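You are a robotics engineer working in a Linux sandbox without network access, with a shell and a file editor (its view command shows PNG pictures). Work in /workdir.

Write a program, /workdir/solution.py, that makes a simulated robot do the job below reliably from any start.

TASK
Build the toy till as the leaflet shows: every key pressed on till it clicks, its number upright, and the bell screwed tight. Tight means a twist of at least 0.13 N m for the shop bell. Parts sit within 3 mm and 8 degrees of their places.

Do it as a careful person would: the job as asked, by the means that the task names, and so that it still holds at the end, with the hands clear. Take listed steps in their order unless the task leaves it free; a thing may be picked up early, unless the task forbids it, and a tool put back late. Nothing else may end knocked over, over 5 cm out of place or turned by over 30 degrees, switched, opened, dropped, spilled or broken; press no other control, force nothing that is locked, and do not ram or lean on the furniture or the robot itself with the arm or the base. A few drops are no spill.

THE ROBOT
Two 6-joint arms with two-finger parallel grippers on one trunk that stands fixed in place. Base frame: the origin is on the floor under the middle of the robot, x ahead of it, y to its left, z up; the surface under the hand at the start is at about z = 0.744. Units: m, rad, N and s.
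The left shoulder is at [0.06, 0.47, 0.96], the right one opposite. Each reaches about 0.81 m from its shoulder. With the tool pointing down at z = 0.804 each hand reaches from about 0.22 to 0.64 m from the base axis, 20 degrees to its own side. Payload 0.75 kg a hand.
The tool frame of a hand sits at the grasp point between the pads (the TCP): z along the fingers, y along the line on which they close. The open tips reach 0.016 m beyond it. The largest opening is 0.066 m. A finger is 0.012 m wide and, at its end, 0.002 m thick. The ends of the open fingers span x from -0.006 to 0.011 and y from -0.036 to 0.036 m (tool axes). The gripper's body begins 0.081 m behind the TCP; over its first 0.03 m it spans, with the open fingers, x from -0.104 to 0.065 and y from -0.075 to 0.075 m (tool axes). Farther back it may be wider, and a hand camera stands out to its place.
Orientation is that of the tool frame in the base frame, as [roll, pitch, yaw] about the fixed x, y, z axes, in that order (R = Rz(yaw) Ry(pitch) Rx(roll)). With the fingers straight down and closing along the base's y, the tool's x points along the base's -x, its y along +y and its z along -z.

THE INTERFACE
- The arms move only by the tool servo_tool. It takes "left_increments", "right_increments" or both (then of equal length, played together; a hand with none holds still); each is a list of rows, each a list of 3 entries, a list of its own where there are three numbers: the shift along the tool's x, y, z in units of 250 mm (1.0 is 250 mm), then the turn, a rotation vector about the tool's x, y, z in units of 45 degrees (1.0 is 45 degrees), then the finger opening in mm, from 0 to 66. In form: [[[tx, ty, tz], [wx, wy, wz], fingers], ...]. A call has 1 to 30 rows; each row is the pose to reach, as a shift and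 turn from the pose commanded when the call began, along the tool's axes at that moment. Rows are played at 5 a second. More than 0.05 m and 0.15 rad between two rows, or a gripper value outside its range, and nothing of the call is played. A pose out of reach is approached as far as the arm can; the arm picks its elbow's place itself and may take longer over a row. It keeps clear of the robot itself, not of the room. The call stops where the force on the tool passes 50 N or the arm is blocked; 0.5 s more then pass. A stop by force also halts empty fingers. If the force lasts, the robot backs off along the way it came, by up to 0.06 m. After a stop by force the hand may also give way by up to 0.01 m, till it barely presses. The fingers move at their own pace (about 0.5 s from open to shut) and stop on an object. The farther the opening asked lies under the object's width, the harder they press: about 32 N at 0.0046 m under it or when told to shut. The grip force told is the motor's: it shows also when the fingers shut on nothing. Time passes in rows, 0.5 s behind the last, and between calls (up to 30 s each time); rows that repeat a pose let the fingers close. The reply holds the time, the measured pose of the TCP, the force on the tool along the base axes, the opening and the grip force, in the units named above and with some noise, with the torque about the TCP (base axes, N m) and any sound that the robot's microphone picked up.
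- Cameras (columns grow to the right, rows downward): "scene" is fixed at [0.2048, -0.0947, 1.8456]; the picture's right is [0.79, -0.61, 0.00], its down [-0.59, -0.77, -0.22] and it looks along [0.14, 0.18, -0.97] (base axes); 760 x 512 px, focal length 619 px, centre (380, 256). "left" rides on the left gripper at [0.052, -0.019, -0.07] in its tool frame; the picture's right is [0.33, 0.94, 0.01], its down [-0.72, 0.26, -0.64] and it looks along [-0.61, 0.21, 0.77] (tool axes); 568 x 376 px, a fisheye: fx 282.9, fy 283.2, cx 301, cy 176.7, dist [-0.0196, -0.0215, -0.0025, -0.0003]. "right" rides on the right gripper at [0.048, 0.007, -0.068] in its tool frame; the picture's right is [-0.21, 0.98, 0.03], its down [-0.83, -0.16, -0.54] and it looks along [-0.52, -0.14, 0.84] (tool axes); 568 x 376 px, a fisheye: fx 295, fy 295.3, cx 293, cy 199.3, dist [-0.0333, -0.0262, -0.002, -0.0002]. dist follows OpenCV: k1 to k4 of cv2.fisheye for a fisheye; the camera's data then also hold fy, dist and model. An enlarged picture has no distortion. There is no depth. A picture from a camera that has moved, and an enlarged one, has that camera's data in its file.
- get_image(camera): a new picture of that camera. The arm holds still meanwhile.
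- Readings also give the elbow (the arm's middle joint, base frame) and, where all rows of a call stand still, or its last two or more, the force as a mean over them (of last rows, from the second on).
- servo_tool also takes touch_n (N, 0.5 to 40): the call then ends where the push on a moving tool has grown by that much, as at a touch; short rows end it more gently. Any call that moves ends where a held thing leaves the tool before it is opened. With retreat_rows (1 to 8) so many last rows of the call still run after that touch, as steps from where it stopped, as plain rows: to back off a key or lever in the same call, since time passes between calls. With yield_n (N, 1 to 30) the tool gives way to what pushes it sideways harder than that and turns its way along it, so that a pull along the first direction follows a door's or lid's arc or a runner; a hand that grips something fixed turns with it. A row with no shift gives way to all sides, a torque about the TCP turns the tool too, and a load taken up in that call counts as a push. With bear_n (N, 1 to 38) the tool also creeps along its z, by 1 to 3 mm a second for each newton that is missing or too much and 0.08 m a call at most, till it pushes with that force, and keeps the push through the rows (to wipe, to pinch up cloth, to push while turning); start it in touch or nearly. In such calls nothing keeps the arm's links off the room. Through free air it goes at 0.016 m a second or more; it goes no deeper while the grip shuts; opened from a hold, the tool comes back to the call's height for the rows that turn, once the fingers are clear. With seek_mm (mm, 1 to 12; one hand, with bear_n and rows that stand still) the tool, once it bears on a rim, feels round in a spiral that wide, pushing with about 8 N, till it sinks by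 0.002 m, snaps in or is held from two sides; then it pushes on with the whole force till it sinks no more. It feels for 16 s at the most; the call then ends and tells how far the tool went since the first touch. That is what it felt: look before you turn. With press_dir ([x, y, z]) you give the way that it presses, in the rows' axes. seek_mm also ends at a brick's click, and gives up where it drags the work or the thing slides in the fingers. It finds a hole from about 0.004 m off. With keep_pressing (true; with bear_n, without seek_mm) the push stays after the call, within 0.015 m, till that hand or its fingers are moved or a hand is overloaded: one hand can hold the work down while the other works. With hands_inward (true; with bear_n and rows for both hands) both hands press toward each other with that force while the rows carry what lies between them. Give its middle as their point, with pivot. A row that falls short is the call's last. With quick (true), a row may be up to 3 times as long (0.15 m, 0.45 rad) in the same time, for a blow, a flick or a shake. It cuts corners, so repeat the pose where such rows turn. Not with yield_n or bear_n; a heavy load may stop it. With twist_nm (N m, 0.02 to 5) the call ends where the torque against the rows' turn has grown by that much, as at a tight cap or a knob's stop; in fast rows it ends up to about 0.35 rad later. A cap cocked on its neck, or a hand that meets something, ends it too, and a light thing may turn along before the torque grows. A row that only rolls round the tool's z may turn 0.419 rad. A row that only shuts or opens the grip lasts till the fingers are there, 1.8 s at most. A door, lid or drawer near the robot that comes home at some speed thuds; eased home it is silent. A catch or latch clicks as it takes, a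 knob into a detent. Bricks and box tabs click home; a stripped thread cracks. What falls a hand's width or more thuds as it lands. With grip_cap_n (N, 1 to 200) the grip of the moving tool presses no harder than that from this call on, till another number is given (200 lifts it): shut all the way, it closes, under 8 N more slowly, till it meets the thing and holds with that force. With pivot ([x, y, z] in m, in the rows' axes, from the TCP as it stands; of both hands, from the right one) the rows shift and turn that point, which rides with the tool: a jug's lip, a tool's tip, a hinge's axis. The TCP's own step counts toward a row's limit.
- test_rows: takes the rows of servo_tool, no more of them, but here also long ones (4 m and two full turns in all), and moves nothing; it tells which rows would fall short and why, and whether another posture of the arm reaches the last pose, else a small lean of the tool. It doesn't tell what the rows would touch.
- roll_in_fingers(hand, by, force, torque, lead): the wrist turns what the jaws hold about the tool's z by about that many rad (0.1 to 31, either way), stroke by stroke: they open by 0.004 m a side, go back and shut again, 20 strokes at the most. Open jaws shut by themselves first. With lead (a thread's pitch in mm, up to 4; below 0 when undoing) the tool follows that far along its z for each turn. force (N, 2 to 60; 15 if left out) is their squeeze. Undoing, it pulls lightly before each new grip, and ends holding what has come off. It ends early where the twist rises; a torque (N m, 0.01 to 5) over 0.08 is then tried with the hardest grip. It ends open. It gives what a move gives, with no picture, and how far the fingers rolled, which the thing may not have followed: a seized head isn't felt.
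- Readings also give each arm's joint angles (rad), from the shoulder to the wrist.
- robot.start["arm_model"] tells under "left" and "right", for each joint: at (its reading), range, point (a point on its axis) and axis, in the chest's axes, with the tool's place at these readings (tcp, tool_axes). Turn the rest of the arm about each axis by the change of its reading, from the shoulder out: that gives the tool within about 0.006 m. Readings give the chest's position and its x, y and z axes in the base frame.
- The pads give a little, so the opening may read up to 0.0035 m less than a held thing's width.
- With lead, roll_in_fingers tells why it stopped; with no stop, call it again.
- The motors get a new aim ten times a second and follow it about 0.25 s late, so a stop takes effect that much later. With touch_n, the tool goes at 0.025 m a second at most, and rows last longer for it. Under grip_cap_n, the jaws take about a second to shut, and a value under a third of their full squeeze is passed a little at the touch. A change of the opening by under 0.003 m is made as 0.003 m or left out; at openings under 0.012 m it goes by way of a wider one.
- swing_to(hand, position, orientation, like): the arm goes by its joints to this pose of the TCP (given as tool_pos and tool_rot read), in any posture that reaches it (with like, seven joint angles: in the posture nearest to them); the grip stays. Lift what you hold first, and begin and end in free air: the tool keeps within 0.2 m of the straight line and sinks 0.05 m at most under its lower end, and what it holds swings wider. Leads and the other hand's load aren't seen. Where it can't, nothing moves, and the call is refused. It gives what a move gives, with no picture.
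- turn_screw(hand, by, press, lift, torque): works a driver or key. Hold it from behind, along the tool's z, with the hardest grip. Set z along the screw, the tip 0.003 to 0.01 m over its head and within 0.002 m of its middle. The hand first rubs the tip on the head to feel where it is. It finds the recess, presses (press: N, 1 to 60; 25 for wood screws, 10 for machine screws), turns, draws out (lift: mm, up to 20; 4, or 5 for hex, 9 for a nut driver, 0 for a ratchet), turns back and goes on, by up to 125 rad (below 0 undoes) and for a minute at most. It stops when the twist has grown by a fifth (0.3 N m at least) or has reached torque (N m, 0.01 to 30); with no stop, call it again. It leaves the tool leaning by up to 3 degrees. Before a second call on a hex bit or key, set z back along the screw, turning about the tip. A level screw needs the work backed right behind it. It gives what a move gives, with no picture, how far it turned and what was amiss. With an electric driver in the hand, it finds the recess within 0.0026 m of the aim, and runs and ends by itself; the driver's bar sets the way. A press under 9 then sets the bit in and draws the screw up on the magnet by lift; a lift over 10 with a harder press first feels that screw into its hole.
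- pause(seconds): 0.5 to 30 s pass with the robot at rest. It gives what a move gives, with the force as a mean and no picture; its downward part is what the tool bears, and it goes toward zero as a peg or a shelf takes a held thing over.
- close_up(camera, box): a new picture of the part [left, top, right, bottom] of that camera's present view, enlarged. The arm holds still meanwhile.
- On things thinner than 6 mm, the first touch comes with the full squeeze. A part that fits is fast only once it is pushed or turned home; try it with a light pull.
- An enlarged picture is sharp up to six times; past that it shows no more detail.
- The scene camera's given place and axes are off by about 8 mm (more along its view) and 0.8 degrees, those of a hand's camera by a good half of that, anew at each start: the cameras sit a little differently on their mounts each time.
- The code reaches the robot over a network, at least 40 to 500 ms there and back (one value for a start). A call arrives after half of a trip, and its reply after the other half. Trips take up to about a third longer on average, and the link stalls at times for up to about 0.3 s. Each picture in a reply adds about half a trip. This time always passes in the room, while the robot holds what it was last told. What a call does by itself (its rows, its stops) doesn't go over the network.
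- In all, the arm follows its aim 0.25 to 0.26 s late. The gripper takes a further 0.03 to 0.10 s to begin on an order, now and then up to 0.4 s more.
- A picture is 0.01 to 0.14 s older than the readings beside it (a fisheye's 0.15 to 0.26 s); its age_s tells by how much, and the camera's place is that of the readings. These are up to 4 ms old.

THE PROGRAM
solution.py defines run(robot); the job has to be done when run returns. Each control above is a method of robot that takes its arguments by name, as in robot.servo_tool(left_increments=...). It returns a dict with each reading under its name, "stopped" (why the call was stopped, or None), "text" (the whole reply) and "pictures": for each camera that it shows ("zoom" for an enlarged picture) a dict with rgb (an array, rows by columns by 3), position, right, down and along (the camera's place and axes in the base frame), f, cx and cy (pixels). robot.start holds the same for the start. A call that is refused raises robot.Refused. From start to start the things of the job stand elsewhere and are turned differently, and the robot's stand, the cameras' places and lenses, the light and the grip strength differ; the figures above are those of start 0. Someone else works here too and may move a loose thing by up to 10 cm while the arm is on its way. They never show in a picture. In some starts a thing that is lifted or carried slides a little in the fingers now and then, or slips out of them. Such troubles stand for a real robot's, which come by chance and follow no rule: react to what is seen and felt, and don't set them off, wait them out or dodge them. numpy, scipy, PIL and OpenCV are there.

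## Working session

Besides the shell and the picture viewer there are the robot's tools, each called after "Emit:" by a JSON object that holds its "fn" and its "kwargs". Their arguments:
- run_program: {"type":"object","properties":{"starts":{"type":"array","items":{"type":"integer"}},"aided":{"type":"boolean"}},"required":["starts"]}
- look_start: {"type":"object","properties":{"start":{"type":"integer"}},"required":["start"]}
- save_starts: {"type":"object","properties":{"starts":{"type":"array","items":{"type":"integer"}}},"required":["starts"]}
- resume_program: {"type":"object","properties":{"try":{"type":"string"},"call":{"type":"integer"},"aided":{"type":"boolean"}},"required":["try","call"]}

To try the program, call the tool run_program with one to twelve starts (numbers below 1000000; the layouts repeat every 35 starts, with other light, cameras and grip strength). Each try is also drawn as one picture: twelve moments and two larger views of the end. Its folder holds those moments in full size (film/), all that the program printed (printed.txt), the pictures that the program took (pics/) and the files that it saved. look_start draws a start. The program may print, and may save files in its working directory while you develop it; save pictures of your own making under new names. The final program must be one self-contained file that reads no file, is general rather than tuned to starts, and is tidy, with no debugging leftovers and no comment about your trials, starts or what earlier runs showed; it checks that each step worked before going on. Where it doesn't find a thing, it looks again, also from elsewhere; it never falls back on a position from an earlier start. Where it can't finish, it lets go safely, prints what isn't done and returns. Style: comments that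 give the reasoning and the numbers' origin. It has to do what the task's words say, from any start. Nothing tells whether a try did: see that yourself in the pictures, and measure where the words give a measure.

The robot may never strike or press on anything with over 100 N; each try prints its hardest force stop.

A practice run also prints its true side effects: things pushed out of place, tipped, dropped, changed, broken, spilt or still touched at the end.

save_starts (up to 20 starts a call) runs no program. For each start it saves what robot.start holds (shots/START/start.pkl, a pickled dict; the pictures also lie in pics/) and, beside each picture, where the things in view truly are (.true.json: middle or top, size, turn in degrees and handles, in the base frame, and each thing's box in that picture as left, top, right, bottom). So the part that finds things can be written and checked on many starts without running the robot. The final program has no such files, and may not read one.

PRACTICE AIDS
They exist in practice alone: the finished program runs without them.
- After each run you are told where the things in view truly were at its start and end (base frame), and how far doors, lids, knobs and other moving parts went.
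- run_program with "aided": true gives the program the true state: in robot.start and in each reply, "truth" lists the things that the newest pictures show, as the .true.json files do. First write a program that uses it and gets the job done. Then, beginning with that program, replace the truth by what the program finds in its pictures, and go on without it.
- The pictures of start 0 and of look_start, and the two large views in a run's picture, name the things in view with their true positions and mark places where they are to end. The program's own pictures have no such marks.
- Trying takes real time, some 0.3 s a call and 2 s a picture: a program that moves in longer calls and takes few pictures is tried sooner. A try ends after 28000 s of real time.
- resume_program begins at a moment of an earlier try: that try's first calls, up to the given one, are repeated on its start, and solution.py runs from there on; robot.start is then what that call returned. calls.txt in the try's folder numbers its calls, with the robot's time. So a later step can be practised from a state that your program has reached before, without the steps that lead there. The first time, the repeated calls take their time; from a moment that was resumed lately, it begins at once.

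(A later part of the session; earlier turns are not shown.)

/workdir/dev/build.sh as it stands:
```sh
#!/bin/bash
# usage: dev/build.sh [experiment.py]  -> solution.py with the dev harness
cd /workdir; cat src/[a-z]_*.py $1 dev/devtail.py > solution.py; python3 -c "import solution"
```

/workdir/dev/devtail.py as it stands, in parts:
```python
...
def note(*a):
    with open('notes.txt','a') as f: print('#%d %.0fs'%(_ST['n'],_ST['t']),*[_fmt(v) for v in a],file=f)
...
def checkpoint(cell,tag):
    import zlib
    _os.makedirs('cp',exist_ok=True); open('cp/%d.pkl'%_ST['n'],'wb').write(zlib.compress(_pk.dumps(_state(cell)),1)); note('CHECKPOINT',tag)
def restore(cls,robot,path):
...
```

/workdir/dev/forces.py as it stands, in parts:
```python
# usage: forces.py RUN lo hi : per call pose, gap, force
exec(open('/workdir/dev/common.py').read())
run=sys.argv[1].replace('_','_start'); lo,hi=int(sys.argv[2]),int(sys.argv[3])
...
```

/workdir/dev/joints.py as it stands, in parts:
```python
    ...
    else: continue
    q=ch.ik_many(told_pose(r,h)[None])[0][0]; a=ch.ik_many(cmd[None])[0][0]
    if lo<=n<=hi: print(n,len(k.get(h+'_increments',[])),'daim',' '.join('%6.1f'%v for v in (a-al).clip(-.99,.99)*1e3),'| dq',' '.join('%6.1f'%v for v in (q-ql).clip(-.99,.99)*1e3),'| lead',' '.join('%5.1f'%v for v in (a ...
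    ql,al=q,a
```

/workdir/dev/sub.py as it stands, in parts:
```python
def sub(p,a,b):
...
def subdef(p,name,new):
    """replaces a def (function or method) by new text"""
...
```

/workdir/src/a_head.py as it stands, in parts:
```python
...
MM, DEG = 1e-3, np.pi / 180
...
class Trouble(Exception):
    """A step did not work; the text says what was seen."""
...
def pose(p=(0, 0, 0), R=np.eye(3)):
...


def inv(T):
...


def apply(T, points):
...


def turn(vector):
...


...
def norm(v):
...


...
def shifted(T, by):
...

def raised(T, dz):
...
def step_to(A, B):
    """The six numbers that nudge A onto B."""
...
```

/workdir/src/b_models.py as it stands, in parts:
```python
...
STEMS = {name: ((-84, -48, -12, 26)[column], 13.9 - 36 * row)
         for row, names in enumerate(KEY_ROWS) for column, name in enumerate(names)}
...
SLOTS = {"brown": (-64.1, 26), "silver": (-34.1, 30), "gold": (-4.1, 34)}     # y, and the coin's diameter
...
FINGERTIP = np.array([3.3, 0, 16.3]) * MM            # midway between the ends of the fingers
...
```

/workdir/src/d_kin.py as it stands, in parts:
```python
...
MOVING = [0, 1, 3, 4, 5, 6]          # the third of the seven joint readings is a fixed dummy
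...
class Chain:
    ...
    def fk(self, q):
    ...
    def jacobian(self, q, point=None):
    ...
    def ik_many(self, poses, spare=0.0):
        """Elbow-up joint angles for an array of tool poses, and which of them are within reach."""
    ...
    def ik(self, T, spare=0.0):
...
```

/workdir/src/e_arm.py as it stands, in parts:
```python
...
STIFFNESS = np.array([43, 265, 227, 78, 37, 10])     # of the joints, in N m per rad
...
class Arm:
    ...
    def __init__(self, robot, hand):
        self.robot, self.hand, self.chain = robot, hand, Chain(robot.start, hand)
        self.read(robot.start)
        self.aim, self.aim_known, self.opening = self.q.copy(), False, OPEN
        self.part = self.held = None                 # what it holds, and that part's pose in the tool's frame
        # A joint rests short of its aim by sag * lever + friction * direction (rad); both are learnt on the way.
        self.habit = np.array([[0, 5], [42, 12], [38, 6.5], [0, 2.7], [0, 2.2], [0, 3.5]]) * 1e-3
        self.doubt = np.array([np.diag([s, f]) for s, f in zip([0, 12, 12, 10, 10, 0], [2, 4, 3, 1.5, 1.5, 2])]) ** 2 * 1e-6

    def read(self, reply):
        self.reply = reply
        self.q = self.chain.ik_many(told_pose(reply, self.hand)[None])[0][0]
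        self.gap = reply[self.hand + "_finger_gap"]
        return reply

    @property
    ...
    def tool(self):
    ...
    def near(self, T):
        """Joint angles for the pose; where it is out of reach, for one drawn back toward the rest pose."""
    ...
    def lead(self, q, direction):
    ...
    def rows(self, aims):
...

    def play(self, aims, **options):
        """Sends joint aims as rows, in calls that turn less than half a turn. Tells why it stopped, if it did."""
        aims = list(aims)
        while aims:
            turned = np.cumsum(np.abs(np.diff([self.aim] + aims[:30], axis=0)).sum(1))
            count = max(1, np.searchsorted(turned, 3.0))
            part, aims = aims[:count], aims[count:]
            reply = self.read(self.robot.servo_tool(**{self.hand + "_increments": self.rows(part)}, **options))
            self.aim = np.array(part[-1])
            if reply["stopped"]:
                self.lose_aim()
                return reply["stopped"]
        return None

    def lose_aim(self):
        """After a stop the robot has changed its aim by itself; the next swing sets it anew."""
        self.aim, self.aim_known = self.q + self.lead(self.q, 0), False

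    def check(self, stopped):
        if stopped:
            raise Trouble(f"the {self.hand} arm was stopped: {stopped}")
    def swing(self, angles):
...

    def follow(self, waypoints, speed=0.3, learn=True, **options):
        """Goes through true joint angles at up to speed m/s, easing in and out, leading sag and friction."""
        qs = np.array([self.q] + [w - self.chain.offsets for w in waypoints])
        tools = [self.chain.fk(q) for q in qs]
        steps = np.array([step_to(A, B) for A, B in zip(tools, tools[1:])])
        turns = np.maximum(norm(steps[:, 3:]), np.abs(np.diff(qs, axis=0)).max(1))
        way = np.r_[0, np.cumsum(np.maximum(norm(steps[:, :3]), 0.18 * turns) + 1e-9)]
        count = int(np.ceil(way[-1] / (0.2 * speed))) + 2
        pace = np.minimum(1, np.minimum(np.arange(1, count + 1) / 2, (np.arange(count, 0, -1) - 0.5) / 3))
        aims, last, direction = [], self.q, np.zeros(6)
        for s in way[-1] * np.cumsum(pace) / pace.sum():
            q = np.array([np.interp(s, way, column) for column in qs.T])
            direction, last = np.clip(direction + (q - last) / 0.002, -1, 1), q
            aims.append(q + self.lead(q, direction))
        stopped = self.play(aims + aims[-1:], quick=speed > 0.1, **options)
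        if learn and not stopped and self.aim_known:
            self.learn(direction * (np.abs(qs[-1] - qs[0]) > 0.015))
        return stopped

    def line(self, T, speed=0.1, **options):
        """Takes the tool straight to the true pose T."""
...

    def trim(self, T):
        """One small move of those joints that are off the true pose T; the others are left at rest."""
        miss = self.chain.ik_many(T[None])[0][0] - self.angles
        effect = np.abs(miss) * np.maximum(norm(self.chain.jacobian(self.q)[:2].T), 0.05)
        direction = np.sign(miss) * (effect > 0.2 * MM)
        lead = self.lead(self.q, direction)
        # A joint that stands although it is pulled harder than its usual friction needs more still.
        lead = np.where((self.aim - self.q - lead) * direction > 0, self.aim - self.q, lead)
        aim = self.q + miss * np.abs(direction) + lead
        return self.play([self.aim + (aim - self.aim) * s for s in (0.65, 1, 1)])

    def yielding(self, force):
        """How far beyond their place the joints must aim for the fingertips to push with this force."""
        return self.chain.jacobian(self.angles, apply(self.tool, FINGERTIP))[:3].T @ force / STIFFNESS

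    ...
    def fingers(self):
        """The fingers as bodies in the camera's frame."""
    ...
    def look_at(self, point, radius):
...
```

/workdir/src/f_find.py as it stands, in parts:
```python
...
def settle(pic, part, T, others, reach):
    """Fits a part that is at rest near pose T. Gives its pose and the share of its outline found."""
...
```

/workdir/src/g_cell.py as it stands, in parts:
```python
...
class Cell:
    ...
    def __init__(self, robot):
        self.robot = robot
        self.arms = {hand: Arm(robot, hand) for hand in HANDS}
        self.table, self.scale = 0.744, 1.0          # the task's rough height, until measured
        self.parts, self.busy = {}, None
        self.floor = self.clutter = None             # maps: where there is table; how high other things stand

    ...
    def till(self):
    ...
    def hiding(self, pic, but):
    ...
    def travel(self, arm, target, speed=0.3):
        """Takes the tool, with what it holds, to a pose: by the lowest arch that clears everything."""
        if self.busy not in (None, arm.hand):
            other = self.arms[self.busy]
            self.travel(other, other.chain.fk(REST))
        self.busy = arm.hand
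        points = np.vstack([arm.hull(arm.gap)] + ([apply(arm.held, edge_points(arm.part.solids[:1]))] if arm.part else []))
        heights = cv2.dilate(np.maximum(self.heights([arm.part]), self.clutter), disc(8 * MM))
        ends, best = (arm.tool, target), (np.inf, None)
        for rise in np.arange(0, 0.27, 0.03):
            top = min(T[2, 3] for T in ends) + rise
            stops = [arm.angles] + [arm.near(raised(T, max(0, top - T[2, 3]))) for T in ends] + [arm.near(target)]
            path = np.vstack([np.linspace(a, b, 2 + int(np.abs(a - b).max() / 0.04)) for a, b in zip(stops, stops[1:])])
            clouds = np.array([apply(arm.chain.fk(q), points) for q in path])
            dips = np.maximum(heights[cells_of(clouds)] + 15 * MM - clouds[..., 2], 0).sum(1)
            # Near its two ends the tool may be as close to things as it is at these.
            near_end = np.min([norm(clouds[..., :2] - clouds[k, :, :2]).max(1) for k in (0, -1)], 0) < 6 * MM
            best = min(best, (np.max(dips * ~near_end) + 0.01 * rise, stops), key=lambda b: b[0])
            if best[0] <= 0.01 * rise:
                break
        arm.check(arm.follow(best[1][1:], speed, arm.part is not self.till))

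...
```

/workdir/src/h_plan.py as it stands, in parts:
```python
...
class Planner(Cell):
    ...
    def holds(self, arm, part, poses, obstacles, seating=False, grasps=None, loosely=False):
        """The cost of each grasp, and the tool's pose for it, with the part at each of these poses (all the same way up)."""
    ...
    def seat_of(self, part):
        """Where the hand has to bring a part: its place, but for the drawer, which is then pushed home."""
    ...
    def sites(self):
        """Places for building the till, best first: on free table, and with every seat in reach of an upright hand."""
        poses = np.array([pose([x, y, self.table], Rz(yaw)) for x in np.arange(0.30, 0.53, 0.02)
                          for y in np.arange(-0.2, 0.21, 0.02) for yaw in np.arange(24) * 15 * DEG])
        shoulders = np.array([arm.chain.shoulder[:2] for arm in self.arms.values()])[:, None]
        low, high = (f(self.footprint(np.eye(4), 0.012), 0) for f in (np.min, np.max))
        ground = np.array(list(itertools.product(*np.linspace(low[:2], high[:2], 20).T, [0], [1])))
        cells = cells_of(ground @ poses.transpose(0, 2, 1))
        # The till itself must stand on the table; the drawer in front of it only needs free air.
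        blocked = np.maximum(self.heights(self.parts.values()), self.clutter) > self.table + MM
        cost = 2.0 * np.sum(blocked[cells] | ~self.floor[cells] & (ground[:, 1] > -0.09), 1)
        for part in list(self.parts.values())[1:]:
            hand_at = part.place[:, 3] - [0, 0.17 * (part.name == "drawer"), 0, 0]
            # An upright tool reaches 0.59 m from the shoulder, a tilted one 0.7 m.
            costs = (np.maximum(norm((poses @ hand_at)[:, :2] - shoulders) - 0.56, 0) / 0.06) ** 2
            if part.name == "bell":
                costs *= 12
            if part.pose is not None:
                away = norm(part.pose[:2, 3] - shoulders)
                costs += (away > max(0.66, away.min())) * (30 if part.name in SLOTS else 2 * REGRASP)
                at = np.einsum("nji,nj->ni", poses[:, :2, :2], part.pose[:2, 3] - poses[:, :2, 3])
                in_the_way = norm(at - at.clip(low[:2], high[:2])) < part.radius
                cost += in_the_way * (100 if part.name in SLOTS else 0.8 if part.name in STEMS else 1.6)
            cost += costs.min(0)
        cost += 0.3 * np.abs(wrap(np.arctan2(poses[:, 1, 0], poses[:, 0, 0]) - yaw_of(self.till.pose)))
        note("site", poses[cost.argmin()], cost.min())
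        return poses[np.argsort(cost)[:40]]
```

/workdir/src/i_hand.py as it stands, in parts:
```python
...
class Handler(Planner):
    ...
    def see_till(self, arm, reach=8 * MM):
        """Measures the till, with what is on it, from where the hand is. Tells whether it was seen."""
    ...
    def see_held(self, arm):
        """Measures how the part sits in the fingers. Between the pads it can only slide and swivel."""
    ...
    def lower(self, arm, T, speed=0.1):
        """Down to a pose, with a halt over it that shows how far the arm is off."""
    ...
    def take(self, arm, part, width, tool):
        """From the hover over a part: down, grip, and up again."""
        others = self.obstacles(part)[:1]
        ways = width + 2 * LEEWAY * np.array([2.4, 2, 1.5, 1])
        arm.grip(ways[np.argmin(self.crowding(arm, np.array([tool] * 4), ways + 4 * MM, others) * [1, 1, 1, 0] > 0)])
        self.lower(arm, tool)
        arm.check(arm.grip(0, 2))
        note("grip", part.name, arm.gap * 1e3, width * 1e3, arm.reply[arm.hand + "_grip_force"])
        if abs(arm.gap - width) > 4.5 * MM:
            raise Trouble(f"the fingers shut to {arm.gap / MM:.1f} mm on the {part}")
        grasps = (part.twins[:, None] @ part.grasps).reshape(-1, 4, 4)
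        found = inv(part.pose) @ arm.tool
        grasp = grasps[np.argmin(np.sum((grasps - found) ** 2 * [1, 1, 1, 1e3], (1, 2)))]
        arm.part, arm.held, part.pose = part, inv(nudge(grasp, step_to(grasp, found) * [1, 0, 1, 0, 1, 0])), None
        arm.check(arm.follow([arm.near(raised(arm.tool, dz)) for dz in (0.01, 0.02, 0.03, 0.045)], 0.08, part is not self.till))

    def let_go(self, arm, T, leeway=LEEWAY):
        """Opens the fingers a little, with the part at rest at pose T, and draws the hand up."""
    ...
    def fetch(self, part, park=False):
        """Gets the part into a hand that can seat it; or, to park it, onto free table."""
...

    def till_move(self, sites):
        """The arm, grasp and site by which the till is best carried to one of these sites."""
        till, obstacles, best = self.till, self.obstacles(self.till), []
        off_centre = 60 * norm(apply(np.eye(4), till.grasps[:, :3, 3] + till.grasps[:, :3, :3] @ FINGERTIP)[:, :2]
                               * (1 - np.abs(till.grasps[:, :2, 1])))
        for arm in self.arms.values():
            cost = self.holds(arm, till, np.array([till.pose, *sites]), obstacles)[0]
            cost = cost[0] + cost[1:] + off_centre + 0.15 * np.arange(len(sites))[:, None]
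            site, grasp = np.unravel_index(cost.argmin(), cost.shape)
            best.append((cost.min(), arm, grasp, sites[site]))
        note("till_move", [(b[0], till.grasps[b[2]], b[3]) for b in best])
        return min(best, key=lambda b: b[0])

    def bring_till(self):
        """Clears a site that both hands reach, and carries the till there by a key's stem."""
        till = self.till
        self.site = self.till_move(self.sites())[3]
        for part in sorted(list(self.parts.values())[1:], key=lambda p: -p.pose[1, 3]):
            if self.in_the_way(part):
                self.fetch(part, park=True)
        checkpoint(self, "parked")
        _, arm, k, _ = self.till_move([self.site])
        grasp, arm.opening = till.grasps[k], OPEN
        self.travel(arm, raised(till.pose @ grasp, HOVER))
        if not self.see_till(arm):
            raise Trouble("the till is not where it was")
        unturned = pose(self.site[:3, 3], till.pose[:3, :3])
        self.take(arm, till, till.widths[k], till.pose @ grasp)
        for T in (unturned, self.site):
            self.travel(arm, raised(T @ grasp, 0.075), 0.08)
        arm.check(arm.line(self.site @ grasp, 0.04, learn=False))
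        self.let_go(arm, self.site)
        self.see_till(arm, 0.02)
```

```bash
cd /workdir && sed -i "s/    q=ch.ik_many(told_pose(r,h)\[None\])\[0\]\[0\]; a=/    q=np.array(r[h+'_joint angles'])[MOVING]*ch.sign; a=/" dev/joints.py && OMP_NUM_THREADS=1 python3 dev/joints.py 012_44 011_44 217 left 233 250;  OMP_NUM_THREADS=1 python3 dev/joints.py 011_44 010_44 138 right 162 199
```

```text
[[ 0.  41.3 39.1  2.2  4.4 -0. ]
 [ 3.9  9.2  8.   2.6  3.9  3.7]]
233 6 daim    0.5   17.7   37.1  -13.8  -47.1   19.3 | dq    0.0   16.0   31.0   -8.0  -54.0    9.0 | lead  -5.6 -10.6   1.6  -6.9   1.5   8.7
235 3 daim   -2.5    3.1   15.3   -2.6   -9.4    4.7 | dq   -2.0    9.0    6.0   -4.0   -2.0    8.0 | lead  -6.1 -16.5  10.9  -5.5  -5.9   5.4
236 3 daim    6.3  -23.4    8.4    4.8   -3.5   -5.7 | dq    0.0    2.0   -2.0    2.0    7.0    0.0 | lead   0.1 -41.9  21.3  -2.7 -16.4  -0.3
237 3 daim    4.7   -5.9    8.5    1.1   -8.1    0.4 | dq    0.0   -2.0    2.0    0.0   -7.0    2.0 | lead   4.8 -45.9  27.9  -1.6 -17.6  -1.9
238 3 daim    0.3   -4.5   10.2   -0.4   -7.6    1.3 | dq    0.0    0.0   14.0    0.0  -12.0    0.0 | lead   5.2 -50.4  24.0  -1.9 -13.2  -0.6
239 3 daim    1.1   -2.5  -46.0   -3.0   19.9   -1.4 | dq    0.0   -9.0  -20.0   -2.0    8.0    0.0 | lead   6.3 -43.9  -2.0  -2.9  -1.2  -2.0
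240 3 daim  -10.3   34.8   16.0    2.5   -1.5    1.0 | dq    0.0    9.0   13.0    0.0    2.0    2.0 | lead  -4.1 -18.0   1.0  -0.4  -4.7  -3.0
241 3 daim   -0.9   -5.2    9.1   -1.6  -16.3    2.2 | dq    0.0    0.0   -2.0    5.0   -5.0   -4.0 | lead  -4.9 -23.2  12.1  -7.0 -16.0   3.2
242 3 daim    9.8   15.7   14.6   -7.2  -18.8   -3.8 | dq    0.0    0.0    5.0  -12.0  -14.0    0.0 | lead   4.8  -7.5  21.6  -2.2 -20.8  -0.6
243 2 daim    0.0    7.1    4.5    1.5    3.8   -0.0 | dq    0.0   10.0    7.0   -2.0  -14.0    0.0 | lead   4.8 -10.4  19.2   1.3  -3.0  -0.6
244 2 daim    0.0    7.1    4.5    1.5    3.7    0.0 | dq    2.0    0.0    2.0   -1.0    0.0    2.0 | lead   2.8  -3.4  21.6   3.8   0.7  -2.6
245 2 daim   -0.0    7.1    4.5    1.6    3.7    0.0 | dq   -2.0    0.0    2.0    1.0    0.0    2.0 | lead   4.8   3.7  24.1   4.4   4.4  -4.6
246 2 daim    0.0    7.0    4.5    1.4    3.7   -0.0 | dq    0.0    0.0    0.0    0.0    0.0    0.0 | lead   4.8  10.7  28.6   5.8   8.1  -4.6
247 2 daim    0.0    7.1    4.5    1.5    3.7   -0.0 | dq    2.0    0.0   -2.0   -1.0    2.0   -2.0 | lead   2.8  17.8  35.1   8.3   9.8  -2.6
248 2 daim    0.0    7.1    4.5    1.6    3.7    0.0 | dq    0.0    0.0    2.0    0.0   -2.0    2.0 | lead   2.8  24.8  37.6   9.9  15.5  -4.6
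249 2 daim    0.0    7.0    4.5    1.5    3.7   -0.0 | dq    0.0    2.0   -6.0    0.0    5.0   -2.0 | lead   2.8  29.9  48.2  11.4  14.3  -2.6
250 2 daim    0.0    7.0    4.5    1.6    3.4    0.0 | dq    0.0    0.0    0.0    0.0    0.0    0.0 | lead   2.8  36.9  52.6  13.0  17.6  -2.6
[[ 0.  34.6 38.   6.6  5.6  0. ]
 [ 4.6  9.   9.1  3.9  0.6  5.7]]
162 5 daim  264.1  329.1 -246.6    1.8  -30.8  120.4 | dq  261.0  332.0 -257.0    3.0  -21.0  124.0 | lead   6.0 -18.7  -7.5   0.3  -5.6   7.7
164 1 daim    0.0    0.0    0.0    0.0    0.0    0.0 | dq    0.0    0.0    0.0    0.0   -5.0    2.0 | lead   6.0 -18.7  -7.5   0.3  -0.6   5.7
165 6 daim   -3.0   74.0   28.1   -7.0  -86.5  -24.2 | dq    0.0   66.0   19.0   -7.0  -84.0  -10.0 | lead   3.0 -10.8   1.6   0.3  -3.0  -8.6
166 3 daim    3.2    5.7    0.9    7.8   -4.3    8.4 | dq    0.0    6.0    2.0    4.0    0.0   -2.0 | lead   6.2 -11.1   0.5   4.1  -7.3   1.9
167 4 daim   -6.5    5.3   -3.6   -1.5   -7.1   -8.4 | dq    0.0    5.0    2.0    2.0   -7.0   -7.0 | lead  -0.2 -10.8  -5.2   0.6  -7.4   0.4
168 3 daim    1.2   -9.3   -5.0   -6.3   -5.7   11.5 | dq    0.0    0.0    0.0   -6.0   -9.0    9.0 | lead   1.0 -20.1 -10.2   0.3  -4.1   2.9
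169 3 daim   -0.3    0.1    0.2    7.8    7.0   -2.1 | dq    0.0    0.0    0.0    7.0    4.0    0.0 | lead   0.7 -20.0 -10.0   1.1  -1.1   0.8
170 2 daim    0.0    0.0    0.0    0.0    0.0    0.0 | dq    0.0    0.0    0.0    0.0   -2.0    0.0 | lead   0.7 -20.0 -10.0   1.1   0.9   0.8
171 6 daim    0.3  -81.5  -27.8   -1.8   89.4   -0.1 | dq    2.0  -56.0  -28.0    0.0   96.0    0.0 | lead  -1.0 -45.5  -9.7  -0.6  -5.7   0.7
173 8 daim -307.6 -419.5  916.6   -6.5 -451.3 -307.7 | dq -307.0 -452.0  907.0   -8.0 -461.0 -304.0 | lead  -1.5 -13.0  -0.1   0.9   4.0  -2.9
175 5 daim    5.4   57.7    7.2   13.6  -66.1   -4.3 | dq    0.0   50.0    4.0   17.0  -54.0  -11.0 | lead   3.9  -5.3   3.1  -2.5  -8.1   3.7
176 3 daim    2.7    5.3    1.5   -7.8  -12.8   10.9 | dq    0.0    4.0    5.0   -5.0  -19.0    4.0 | lead   6.6  -4.0  -0.4  -5.3  -1.9  10.7
177 5 daim   -4.4    9.9  -16.3    3.3   -3.8   -0.8 | dq    0.0   12.0   -5.0    2.0    2.0    0.0 | lead   2.2  -6.1 -11.7  -4.0  -7.7   9.8
178 2 daim    0.0    0.0    0.0    0.0    0.0    0.0 | dq    0.0    2.0   -4.0    0.0    1.0    2.0 | lead   2.2  -8.1  -7.7  -4.0  -8.7   7.8
179 6 daim   -2.5 -135.7  -26.3    0.5  146.0   -3.0 | dq    0.0 -117.0  -19.0    0.0  137.0   -2.0 | lead  -0.3 -26.7 -15.0  -3.5   0.3   6.9
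180 5 daim   95.9  202.3 -336.7   -9.3  147.8  -98.9 | dq   91.0  185.0 -342.0  -13.0  157.0  -89.0 | lead   4.5  -9.4  -9.7   0.3  -8.9  -3.0
182 1 daim    0.0    0.0    0.0    0.0    0.0    0.0 | dq    0.0    2.0    0.0    0.0    0.0    0.0 | lead   4.5 -11.4  -9.7   0.3  -8.9  -3.0
183 6 daim    1.0   86.0   31.7    6.3 -101.4  -50.4 | dq   -2.0   80.0   28.0    6.0 -112.0  -49.0 | lead   7.6  -5.4  -6.0   0.6   1.7  -4.5
184 3 daim    1.7    9.8  -14.1   -7.2   -4.2    4.9 | dq    5.0   12.0   -7.0   -6.0    3.0    0.0 | lead   4.3  -7.6 -13.1  -0.6  -5.4   0.5
185 3 daim  -12.1  -24.7    6.7    7.8   -4.7    1.6 | dq    0.0    0.0   -2.0    6.0   -8.0    0.0 | lead  -7.7 -32.4  -4.4   1.2  -2.2   2.1
186 4 daim    1.3   28.7    4.9   -7.8   -4.2    2.0 | dq   -2.0    5.0    4.0  -11.0   -6.0    5.0 | lead  -4.4  -8.7  -3.5   4.4  -0.3  -0.9
187 2 daim    0.0    0.0    0.0    0.0    0.0    0.0 | dq    0.0    0.0    0.0    0.0    2.0    0.0 | lead  -4.4  -8.7  -3.5   4.4  -2.3  -0.9
188 6 daim    5.8 -110.3  -25.1   -2.8  103.0   -1.4 | dq    0.0  -87.0  -13.0    4.0  101.0   -1.0 | lead   1.4 -32.0 -15.6  -2.4  -0.3  -1.3
190 5 daim  -12.0 -104.1  326.8 -101.7 -390.0  312.8 | dq   -5.0 -101.0  302.0 -105.0 -378.0  314.0 | lead  -5.6 -35.1   9.1   0.9 -12.3  -2.5
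192 5 daim  -20.5  147.8 -174.3   90.2  210.9  -96.2 | dq  -21.0  119.0 -151.0   91.0  200.0  -95.0 | lead  -5.1  -6.3 -14.2   0.1  -1.4  -3.7
193 3 daim    5.5    6.4    7.7   -6.7   -6.5    3.6 | dq    0.0    0.0    0.0   -4.0   -8.0    2.0 | lead   0.4   0.1  -6.4  -2.5   0.1  -2.1
194 3 daim   -5.5    5.4    8.1    6.2    1.6    4.9 | dq   -1.0    1.0    0.0    5.0    0.0    0.0 | lead  -4.1   4.5   1.6  -1.3   1.7   2.8
195 3 daim   10.4    5.5   -8.3   -6.2    2.3   -3.1 | dq    1.0    0.0    0.0   -3.0    0.0    2.0 | lead   5.3  10.0  -6.7  -4.5   4.0  -2.3
196 5 daim   -4.9   -3.2    5.2    2.1  -12.1   -4.8 | dq    0.0    0.0   -2.0   -4.0   -2.0   -4.0 | lead   0.4   6.8   0.5   1.5  -6.1  -3.1
197 3 daim   -5.5   13.7    3.2    4.0   -3.7    4.2 | dq    0.0    2.0    0.0    4.0    0.0   -1.0 | lead  -5.1  18.5   3.8   1.5  -9.7   2.1
198 3 daim    4.9   12.2    3.6   -2.9   -4.7    0.7 | dq    0.0    9.0   -2.0   -2.0  -11.0    0.0 | lead  -0.2  21.7   9.3   0.7  -3.5   2.8
199 3 daim    5.5    4.3    3.1   -0.6    8.8   -1.7 | dq    0.0    0.0    0.0    0.0    0.0   -4.0 | lead   5.3  26.0  12.4   0.1   5.4   5.1
```

```bash
cd /workdir && python3 - <<'E'
exec(open('dev/sub.py').read())
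subdef('e_arm','play','''
    def play(self, aims, **options):
        """Sends joint aims as rows, in calls that turn less than half a turn. Tells why it stopped, if it did."""
        first = step_to(self.chain.fk(self.aim), self.chain.fk(aims[0]))
        split = max(norm(first[:3]) / 0.045, norm(first[3:]) / 0.14) / (3 if options.get("quick") else 1)
        aims = [*np.linspace(self.aim, aims[0], 2 + int(split))[1:], *aims[1:]]
        while aims:
            turned = np.cumsum(np.abs(np.diff([self.aim] + aims[:30], axis=0)).sum(1))
            count = max(1, np.searchsorted(turned, 3.0))
            part, aims = aims[:count], aims[count:]
            reply = self.read(self.robot.servo_tool(**{self.hand + "_increments": self.rows(part)}, **options))
            self.aim = np.array(part[-1])
            if reply["stopped"]:
                self.lose_aim()
                return reply["stopped"]
        return None
''')
E
cat > /tmp/x.py <<'E'


def run(robot):
    c = restore(Builder, robot, '/workdir/runs/012_start44/cp/240.pkl')
    arm=c.arms['left']; part=arm.part; till0=c.till.pose.copy(); rng=np.random.default_rng(0)
    T0=raised(arm.tool,0.008)
    arm.line(raised(arm.tool,0.03)); arm.swing(arm.angles); arm.line(T0,0.05)
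    def where():
        c.see_till(arm,3*MM); return apply(till0@inv(c.till.pose)@arm.tool,FINGERTIP)
    for mode in ('A','slow','dither'):
      for k in range(8):
        T=shifted(T0,rng.uniform(-1,1,3)*MM)
        q=arm.chain.ik(T)-arm.chain.offsets; d=q+arm.chain.offsets-arm.chain.ik(raised(T,4*MM))
        if k==0: way=np.where(np.abs(d)>0.001,np.sign(d),1)
        aim=q+arm.lead(q,way); back=way*np.maximum(np.abs(d),0.006)
        if mode=='A': rows=[q-back+arm.lead(q,-way)]*2+[aim-back*s for s in (0.6,0.2,0,0)]
        if mode=='slow': rows=[q-back+arm.lead(q,-way)]*2+[aim-back*s for s in (1.3,0.9,0.6,0.4,0.2,0.1,0,0,0)]
        if mode=='dither': rows=[q+arm.lead(q,way*s*(-1)**i) for i,s in enumerate(np.linspace(1.7,0.6,8)) for _ in range(2)]+[q+arm.lead(q,0)]
        arm.play(rows); j=np.array(arm.reply['left_joint angles'])[MOVING]*arm.chain.sign
        w=where(); told=apply(arm.tool,FINGERTIP)
        note('X',mode,np.round((w-apply(T,FINGERTIP))*1e3,1),'told',np.round((told-apply(T,FINGERTIP))*1e3,1),'joints',np.round((j-q)*1e3),'again',np.round((where()-w)*1e3,2) if k<2 else '')
E
dev/build.sh /tmp/x.py
```

```text
(no output)
```

Emit:
{"fn": "resume_program", "kwargs": {"try": "012_start44", "call": 240}}

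```text
start 44: the program ran to its end; ended at 344 s after 57 calls; force stops 0; side effects: till key is still touched; picture: runs/013_start44/film.png
truly, at the start (base frame, m): till body middle [0.515, -0.024, 0.787], turned -77.0 degrees; cash insert middle [0.552, 0.22, 0.764], turned -134.0 degrees; display post middle [0.704, -0.167, 0.781], turned -95.0 degrees; price display middle [0.382, -0.33, 0.767], turned -68.0 degrees; paper roll middle [0.56, -0.491, 0.763], turned -84.0 degrees; gold play coin middle [0.448, -0.229, 0.768], turned 103.0 degrees; silver play coin middle [0.47, -0.321, 0.766], turned 103.0 degrees; brown play coin middle [0.459, -0.276, 0.764], turned 103.0 degrees; number five key middle [0.308, 0.22, 0.755], turned -26.0 degrees; number seven key middle [0.368, 0.328, 0.755], turned 50.0 degrees; number two key middle [0.385, 0.282, 0.755], turned -103.0 degrees; number nine key middle [0.338, 0.066, 0.755], turned -158.0 degrees; number one key middle [0.291, 0.357, 0.755], turned 6.0 degrees; number zero key middle [0.331, 0.127, 0.755], turned 173.0 degrees; number eight key middle [0.566, 0.43, 0.755], turned 167.0 degrees; number three key middle [0.369, -0.017, 0.755], turned -149.0 degrees
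truly, at the end (base frame, m): till body middle [0.413, -0.035, 0.787], turned -89.0 degrees; cash insert middle [0.552, 0.22, 0.764], turned -134.0 degrees; display post middle [0.704, -0.167, 0.781], turned -95.0 degrees; price display middle [0.382, -0.33, 0.767], turned -68.0 degrees; paper roll middle [0.56, -0.491, 0.763], turned -84.0 degrees; gold play coin middle [0.448, -0.229, 0.768], turned 103.0 degrees; silver play coin middle [0.47, -0.321, 0.766], turned 103.0 degrees; brown play coin middle [0.459, -0.276, 0.764], turned 103.0 degrees; number five key middle [0.308, 0.22, 0.755], turned -26.0 degrees; number seven key middle [0.368, 0.328, 0.755], turned 50.0 degrees; number two key middle [0.385, 0.282, 0.755], turned -103.0 degrees; number nine key middle [0.427, -0.021, 0.827], turned -89.0 degrees; number one key middle [0.291, 0.357, 0.755], turned 6.0 degrees; number zero key middle [0.331, 0.127, 0.755], turned 173.0 degrees; number eight key middle [0.566, 0.43, 0.755], turned 167.0 degrees; number three key middle [0.364, -0.231, 0.755], turned -149.0 degrees
real 99 s, cpu 3 s
```

```bash
cd /workdir && cut -c1-200 runs/013_start44/notes.txt | grep -v -e judge -e see_till | sed 's/0\.000/0/g'
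```

```text
#246 267s X A [-1 1.2 -0.1] told [-0.8 0.8 -0.1] joints [-2 -2 3 4 7 0] again [0 -0 -0.010]
#249 269s X A [0.1 1.6 2.2] told [-0 1.3 2.1] joints [2 -9 10 -3 1 5] again [0.030 -0 -0.020]
#251 272s X A [-1 1.4 0.2] told [-1.1 1.1 0.2] joints [-2 -8 12 4 -0 1] again 
#253 274s X A [-0 0.5 1.4] told [-0 0.3 1.3] joints [-1 -9 14 -0 -7 2] again 
#255 276s X A [-0.2 0.9 1.6] told [-0.1 0.6 1.5] joints [-1 -8 8 3 1 2] again 
#257 278s X A [0.3 -0.8 2.2] told [0.4 -0.9 2.1] joints [-1 2 -11 2 9 1] again 
#259 280s X A [1.2 -0.4 2.4] told [1.2 -0.5 2.4] joints [-0 -0 -7 1 5 2] again 
#261 282s X A [-0.7 0.7 -1.5] told [-1 0.5 -1.5] joints [-0 -1 6 -1 -2 3] again 
#264 286s X slow [1 0.6 1.5] told [0.9 0.6 1.4] joints [3 -3 -0 -1 4 8] again [0 0 -0]
#267 289s X slow [0 0.9 -0.2] told [-0.1 0.8 -0.4] joints [2 -4 7 -1 -2 8] again [0 0 -0]
#269 292s X slow [-0.3 0.2 0.6] told [-0.4 -0.2 0.6] joints [-1 -1 2 -1 1 3] again 
#271 295s X slow [-0.4 0.7 -0.2] told [-0.6 0.5 -0.2] joints [1 -4 5 -1 0 4] again 
#273 298s X slow [-0.9 2 -3.2] told [-0.9 1.5 -3.4] joints [0 2 4 -3 3 8] again 
#275 302s X slow [0.6 1 -0.1] told [0.5 0.8 0] joints [-1 1 -4 4 6 4] again 
#277 305s X slow [-0.9 0.7 -0] told [-0.9 0.4 -0.1] joints [-1 -2 6 1 2 2] again 
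#279 308s X slow [-1.4 1.1 -0.8] told [-1.3 0.8 -0.7] joints [-1 -1 5 1 3 3] again 
#282 312s X dither [2.1 -2.1 5.9] told [2.2 -2.2 5.9] joints [-0 -3 -15 1 6 -1] again [-0.010 -0 -0]
#285 317s X dither [1.3 -0.4 4.7] told [1.3 -0.8 4.8] joints [1 2 -20 -0 20 1] again [-0.060 0.030 0.25]
#287 322s X dither [-0 0.5 1.8] told [0.2 0.1 1.7] joints [-1 -2 -4 3 8 -1] again 
#289 326s X dither [-1 -1.3 1] told [-2.2 -0.4 1.1] joints [-2 -4 6 1 -0 0] again 
#291 330s X dither [0.6 1.6 -0.7] told [0.6 1.4 -0.8] joints [2 -5 12 1 -5 1] again 
#293 335s X dither [0.8 0.8 1.5] told [0.6 0.7 1.2] joints [-1 -4 3 4 1 1] again 
#295 339s X dither [2.3 -0.4 0.1] told [1.7 -0.2 -1] joints [1 2 -5 4 -2 0] again 
#297 344s X dither [1.4 1 4.5] told [1.3 0.5 4.6] joints [2 -5 -5 -1 10 7] again 
```

```bash
cd /workdir && cat > /tmp/x.py <<'E'


def run(robot):
    c = restore(Builder, robot, '/workdir/runs/012_start44/cp/240.pkl')
    arm=c.arms['left']; part=arm.part; rng=np.random.default_rng(1)
    goal=lambda: c.seat_of(part)@inv(arm.held)
    arm.line(raised(arm.tool,0.03)); arm.swing(arm.angles); arm.line(raised(goal(),0.014),0.05)
    def at(): return np.round((inv(c.seat_of(part))@arm.tool@arm.held)[:3,3]*1e3,1)
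    for k in range(26):
        off=np.r_[rng.uniform(-2,2,2),0]*MM
        arm.line(raised(shifted(goal(),off),0.0115),0.03,learn=False); a=at()
        arm.line(raised(shifted(goal(),off),0.004),0.02,learn=False); b=at(); f=arm.reply['left_contact_force']
        c.see_till(arm,3*MM)
        note('X',a,b,at(),f)
        arm.line(raised(goal(),0.018),0.05,learn=False); c.see_till(arm,3*MM)
        if k%5==4: c.see_held(arm)
    off=np.array([2.5,2,0])*MM
    arm.line(raised(shifted(goal(),off),0.0115),0.03,learn=False); arm.line(raised(shifted(goal(),off),0.007),0.02,learn=False); note('before seek',at())
    arm.play([arm.aim]*2,bear_n=15,seek_mm=4); note('after',at(),arm.reply['left_contact_force']); c.see_till(arm); c.see_held(arm); note('seen',at())
E
dev/build.sh /tmp/x.py
```

```text
(no output)
```

Emit:
{"fn": "resume_program", "kwargs": {"try": "012_start44", "call": 240}}

```text
start 44: the program ran to its end; ended at 425 s after 143 calls; force stops 0; side effects: till key is still touched; picture: runs/014_start44/film.png
truly, at the start (base frame, m): till body middle [0.515, -0.024, 0.787], turned -77.0 degrees; cash insert middle [0.552, 0.22, 0.764], turned -134.0 degrees; display post middle [0.704, -0.167, 0.781], turned -95.0 degrees; price display middle [0.382, -0.33, 0.767], turned -68.0 degrees; paper roll middle [0.56, -0.491, 0.763], turned -84.0 degrees; gold play coin middle [0.448, -0.229, 0.768], turned 103.0 degrees; silver play coin middle [0.47, -0.321, 0.766], turned 103.0 degrees; brown play coin middle [0.459, -0.276, 0.764], turned 103.0 degrees; number five key middle [0.308, 0.22, 0.755], turned -26.0 degrees; number seven key middle [0.368, 0.328, 0.755], turned 50.0 degrees; number two key middle [0.385, 0.282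, 0.755], turned -103.0 degrees; number nine key middle [0.338, 0.066, 0.755], turned -158.0 degrees; number one key middle [0.291, 0.357, 0.755], turned 6.0 degrees; number zero key middle [0.331, 0.127, 0.755], turned 173.0 degrees; number eight key middle [0.566, 0.43, 0.755], turned 167.0 degrees; number three key middle [0.369, -0.017, 0.755], turned -149.0 degrees
truly, at the end (base frame, m): till body middle [0.417, -0.038, 0.787], turned -88.0 degrees; cash insert middle [0.552, 0.22, 0.764], turned -134.0 degrees; display post middle [0.704, -0.167, 0.781], turned -95.0 degrees; price display middle [0.382, -0.33, 0.767], turned -68.0 degrees; paper roll middle [0.56, -0.491, 0.763], turned -84.0 degrees; gold play coin middle [0.448, -0.229, 0.768], turned 103.0 degrees; silver play coin middle [0.47, -0.321, 0.766], turned 103.0 degrees; brown play coin middle [0.459, -0.276, 0.764], turned 103.0 degrees; number five key middle [0.308, 0.22, 0.755], turned -26.0 degrees; number seven key middle [0.368, 0.328, 0.755], turned 50.0 degrees; number two key middle [0.385, 0.282, 0.755], turned -103.0 degrees; number nine key middle [0.431, -0.026, 0.805], turned -88.0 degrees; number zero key middle [0.331, 0.127, 0.755], turned 173.0 degrees; number eight key middle [0.566, 0.43, 0.755], turned 167.0 degrees; number three key middle [0.364, -0.231, 0.755], turned -149.0 degrees; number four key middle [0.521, 0.445, 0.755], turned -62.0 degrees
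real 198 s, cpu 5 s
```

```bash
cd /workdir && cut -c1-400 runs/014_start44/notes.txt | grep -v -e judge -e see_till | sed 's/0\.000/0/g'; grep see_till runs/014_start44/notes.txt | tail -2
```

```text
#246 268s X [-2.6 -0.9 9.3] [-0.5 0.3 8.3] [-0.7 0.3 8.3] [-4.9 4.6 1.9]
#251 274s X [-2.8 -0.7 13.4] [-2.4 -0.9 10.2] [-2.3 -0.5 9.8] [-4.6 5.2 5.2]
#256 279s X [-0.5 0.7 14.3] [-0.9 -0.3 6.3] [-0.3 -0 6.4] [-0.4 0 1.9]
#261 285s X [0.1 0.2 11.9] [1.6 1.3 6.3] [0.1 0.3 5.8] [2.7 -2.9 2.7]
#266 290s X [1.4 1.7 15.8] [1.6 1.6 10.5] [1.9 2 10.3] [2.5 -1.7 5.8]
#269 292s see_held 9 0.956 20 [-0.024 -0.055 0.18 -5.42 -7.27 -1.35]
#272 296s X [-0.2 -0 14] [-0.3 -0.2 8.2] [-0.1 0.4 8.1] [-8 9.2 2.5]
#277 302s X [-1.8 -1.5 11.7] [-0.7 -0.5 8.7] [-0.5 0.2 8.5] [-5.6 6.8 1.2]
#282 307s X [-3.3 -2.4 9.9] [-0.5 -0.2 5.1] [-0.1 0.3 5.5] [-9.3 9.9 1.2]
#287 312s X [-1.5 -0.9 12.7] [-0.5 -0.5 6.6] [-0.2 -0.2 6.4] [2 -1.7 3.3]
#292 318s X [-0.7 -1.2 9.4] [0 -0.6 5] [0.2 -0.2 4.6] [-2.9 3 1.7]
#295 320s see_held 9 0.971 20 [-0.010 -0.031 -0.037 -2 3.87 -1.61]
#298 324s X [-0.1 0.3 11.9] [0.7 0.8 8.4] [1.2 1.1 9.4] [-1.7 2.4 4.5]
#303 329s X [-2.9 -2 9.3] [-1.1 0.1 8.8] [-1.2 0.2 9.1] [0.6 -2.3 3.9]
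#308 334s X [-0.5 1.5 13.5] [0.4 2.5 10.2] [0.8 2.4 10.1] [4.6 -5.3 8.4]
#313 339s X [0.2 0.9 13.7] [0.3 0.6 8.1] [0.5 0.6 8.4] [-3.6 5.9 4.7]
#318 345s X [-2.5 -2.5 10.1] [-0.6 -0.7 8.5] [-0.6 -0.4 8.2] [-1.4 2.4 1.9]
#321 346s see_held 9 0.964 20 [0.035 0.004 -0.012 1.67 0.52 -3.62]
#324 350s X [1.9 0.9 13.5] [1.3 1.4 10.1] [1.8 1.6 10.1] [-2.4 4.2 5.5]
#329 355s X [-1.3 -0.8 11.8] [0.3 0.1 8.3] [0.3 0.3 8.2] [-4.8 5.5 4.1]
#334 360s X [-1.9 -0.9 11.8] [-0.7 -0.4 6.2] [-0.2 -0.1 5.9] [0.5 -2.8 3.3]
#339 366s X [-0.7 -1.3 11.6] [-0.7 -0.7 5.9] [-0 -0.3 5.8] [0.9 -1.8 3]
#344 371s X [-0 0.2 12.5] [0.5 0.7 9.1] [0.9 0.9 9] [-5.2 7.3 4]
#347 373s see_held 9 0.964 20 [-0.006 -0.002 0.019 -0.468 -2.91 2.13]
#350 376s X [-2.1 -1.1 11.3] [-0.4 0.3 7.4] [-0.2 0.3 6.8] [-7.3 8.2 0.8]
#355 382s X [0.7 1.3 13.8] [-0.2 -0 6.2] [0.3 0.3 6.1] [0.9 -0.5 2.4]
#360 388s X [0.4 0.3 13.2] [1.8 1.6 10.2] [2.3 1.9 10.1] [-6.8 6.9 3.8]
#365 393s X [-1.8 -1.5 13] [-0.8 -0.7 5.2] [-0.2 -0.2 5.1] [-2.6 3.4 1.7]
#370 398s X [-1.5 -1.6 12.4] [-1.5 -0.3 8.4] [-0.5 -0.3 8] [-3 3.7 3.7]
#373 400s see_held 9 0.964 20 [0.042 0.021 -0.017 1.63 -3.11 -2.16]
#376 404s X [-0.8 -0.3 12.8] [0.3 0.3 8.7] [0.5 0.7 8.7] [-6.7 5.9 1.8]
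#380 409s before seek [-1.9 2.6 10.4]
#381 424s   REPLY servo_tool [the left tool went since the first touch: [0.0014, -0.0046, -0.0105] heard: snap stopped in row 2 (left hand): it sank and bears again, or is held from two sides; the commanded pose is now the measured one]
#381 424s after [5.5 6.1 -0.1] [2.3 -1.9 3]
#383 424s see_held 9 0.912 20 [-0.288 -0.015 -0.536 11.9 56.4 -7.57]
#383 424s seen [-0.2 -0.1 0.2]
#378 406s see_till 0.913 [-0.137 -0.198 -0.277 0.15 -0.068 -0.499]
#382 424s see_till 0.909 [5.63 6.29 0.231 -0.875 -0.678 3.17]
```

```bash
cd /workdir
python3 - <<'E'
exec(open('dev/sub.py').read())
sub('e_arm','''        self.read(robot.start)
''','''        self.heard, self.other = "", None            # the sounds of its calls; the other arm
        self.read(robot.start)
''')
sub('e_arm','''        self.gap = reply[self.hand + "_finger_gap"]
''','''        self.gap = reply[self.hand + "_finger_gap"]
        self.heard += "".join(line for line in reply["text"].splitlines() if line.startswith("heard"))
''')
subdef('e_arm','lose_aim','''
    def lose_aim(self):
        """After a stop the robot has changed both arms' aims by itself; the next swing sets one anew."""
        for arm in (self, self.other):
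            arm.aim, arm.aim_known = arm.q + arm.lead(arm.q, 0), False
''')
subdef('e_arm','trim','''
    def trim(self, T):
        """One small move of those joints that are off the true pose T; the others rest in the middle of their friction."""
        miss = self.chain.ik_many(T[None])[0][0] - self.angles
        effect = np.abs(miss) * np.maximum(norm(self.chain.jacobian(self.q)[:3].T), 0.05)
        direction = np.sign(miss) * (effect > 0.4 * MM)
        aim = self.q + miss * np.abs(direction) + self.lead(self.q, direction)
        return self.play([self.aim + (aim - self.aim) * s for s in (0.65, 1, 1)])
''')
sub('e_arm','''    def follow(self, waypoints, speed=0.3, learn=True, **options):
        """Goes through true joint angles at up to speed m/s, easing in and out, leading sag and friction."""''',
'''    def follow(self, waypoints, speed=0.3, learn=True, push=None, **options):
        """Goes through true joint angles at up to speed m/s, easing in and out, leading sag and friction.

        With push, a force in N, the fingertips then press with that force for a moment and ease off again.
        """''')
sub('e_arm','''        stopped = self.play(aims + aims[-1:], quick=speed > 0.1, **options)
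        if learn and''','''        if push is not None:
            beyond = self.chain.jacobian(waypoints[-1], apply(self.chain.fk(waypoints[-1]), FINGERTIP))[:3].T @ push / STIFFNESS
            aims += [aims[-1] + beyond * share for share in (0.35, 0.7, 1, 1, 0.4, 0)]
        stopped = self.play(aims + aims[-1:], quick=speed > 0.1, **options)
        if learn and push is None and''')
subdef('e_arm','yielding','')
sub('g_cell','''        self.table, self.scale = 0.744''','''        self.arms["left"].other, self.arms["right"].other = self.arms["right"], self.arms["left"]
        self.table, self.scale = 0.744''')
sub('g_cell','''        self.busy = arm.hand
''','''        self.busy = arm.hand
        if not arm.aim_known:
            arm.swing(arm.near(raised(arm.tool, 0.01)))
''')
sub('h_plan','''        return poses[np.argsort(cost)[:40]]''','''        best = np.argsort(cost)[:150]
        return poses[best], cost[best]''')
sub('h_plan','''        # The till itself must stand on the table; the drawer in front of it only needs free air.
''','''        # The till itself must stand on the table; the drawer in front of it had better be over the table too.
''')
sub('h_plan','''        cost = 2.0 * np.sum(blocked[cells] | ~self.floor[cells] & (ground[:, 1] > -0.09), 1)''','''        cost = np.sum(2.0 * blocked[cells] + ~self.floor[cells] * np.where(ground[:, 1] > -0.09, 1, 0.05), 1)''')
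sub('i_hand','def till_move(self, sites):','def till_move(self, sites, costs):')
sub('i_hand','0.15 * np.arange(len(sites))[:, None]','np.reshape(costs, (-1, 1))')
sub('i_hand','self.till_move(self.sites())','self.till_move(*self.sites())')
sub('i_hand','self.till_move([self.site])','self.till_move([self.site], 0)')
subdef('i_hand','steer','''
    def steer(self, arm, T, within, way=Z, tries=3):
        """Trims the tool till the fingertips are near where T has them; along way, a third counts.

        Each order lands about 1 mm off at random, so this is a matter of trying again.
        """
        for k in range(tries + 1):
            miss = apply(T, FINGERTIP) - apply(arm.tool, FINGERTIP)
            if norm(miss - 2 / 3 * (miss @ way) * way) < within or k == tries:
                break
            arm.check(arm.trim(T))
        note("steer", k, miss * 1e3)
''')
subdef('i_hand','lower','')
sub('i_hand','''        self.lower(arm, tool)
''','''        arm.check(arm.line(raised(tool, 0.5 * MM), 0.08))
        self.steer(arm, tool, 2 * MM, tool[:3, 1])
''')
E
cat > src/j_build.py <<'E'


# ---------------------------------------------------------------- building

# How far (mm) each part goes from its first touch to where the hand leaves it.
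DEPTHS = {**dict.fromkeys(STEMS, 10.2), **dict.fromkeys(SLOTS, 11.5), "drawer": 50, "bell": 16, "roll": 12, "post": 12, "display": 14.5}


class Builder(Handler):
    """The leaflet's steps."""

    def standing_out(self, arm):
        """Where the held part is, from its seat, in the till's axes."""
        return (inv(self.seat_of(arm.part)) @ arm.tool @ arm.held)[:3, 3]

    def seat_tool(self, arm, out=0.0):
        """The tool's pose with the held part so far out of its seat."""
        part = arm.part
        cost, tools = self.holds(arm, part, self.seat_of(part)[None], [], True, (inv(arm.held)[None], np.array([arm.gap])))
        if np.isinf(cost[0, 0]):
            raise Trouble(f"the {part} has turned in the fingers")
        return shifted(tools[0, 0], out * self.way_out(part))

    def way_out(self, part):
        return self.till.pose[:3, :3] @ (-Y if part.name == "drawer" else Z)

    def line_up(self, arm):
        """Brings the held part to 3 mm before its seat, measuring both with the one camera."""
        depth = DEPTHS[arm.part.name] * MM * self.scale
        self.travel(arm, self.seat_tool(arm, depth + 0.022))
        if not self.see_till(arm):
            raise Trouble("the till is not where it was")
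        self.see_held(arm)
        arm.check(arm.line(self.seat_tool(arm, depth + 3.5 * MM), 0.05))
        self.see_till(arm, 2 * MM)
        self.steer(arm, self.seat_tool(arm, depth + 3 * MM), 0.9 * MM, self.way_out(arm.part), 4)

    def slide_in(self, arm, force):
        """Moves the held part into its seat and presses with this force. Tells how far it still stands out."""
        way = self.way_out(arm.part)
        arm.check(arm.line(self.seat_tool(arm), 0.02, push=-force * way))
        note("slide_in", arm.part.name, force, self.standing_out(arm) * 1e3, arm.reply[arm.hand + "_contact_force"])
        return self.till.pose[:3, :3] @ self.standing_out(arm) @ way

    def see_seated(self, arm, part):
        """How a part on the till sits, as a pose from its place; None if it isn't seen there."""
        self.see_till(arm)
        pic = arm.look_at(apply(part.pose, part.middle), part.radius + 0.015)
        T, share = settle(pic, part, part.pose, self.hiding(pic, [part]), 4 * MM)
        note("seated", part.name, inv(self.till.pose @ part.place) @ T, share)
        return inv(self.till.pose @ part.place) @ T if share > 0.6 else None
E
cat > /tmp/x.py <<'E'


def run(robot):
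    c = restore(Builder, robot, '/workdir/runs/011_start44/cp/217.pkl')
    for a in c.arms.values(): a.aim_known=False
    for name in ('brown','silver','gold','roll','post','display','total','drawer'):
        part=c.parts[name]; arm=c.fetch(part); checkpoint(c,'held '+name)
        c.line_up(arm); note('before',c.standing_out(arm)*1e3); checkpoint(c,'lined '+name)
        c.slide_in(arm,2); c.slide_in(arm,12 if name in('total','post','display') else 4 if name!='drawer' else 0)
        c.see_till(arm); c.see_held(arm); note('after',inv(c.seat_of(part))@arm.tool@arm.held)
        c.let_go(arm,arm.tool@arm.held,3*MM); part.done=True
        c.see_seated(arm,part)
    checkpoint(c,'end')
E
dev/build.sh /tmp/x.py
```

```text
(no output)
```

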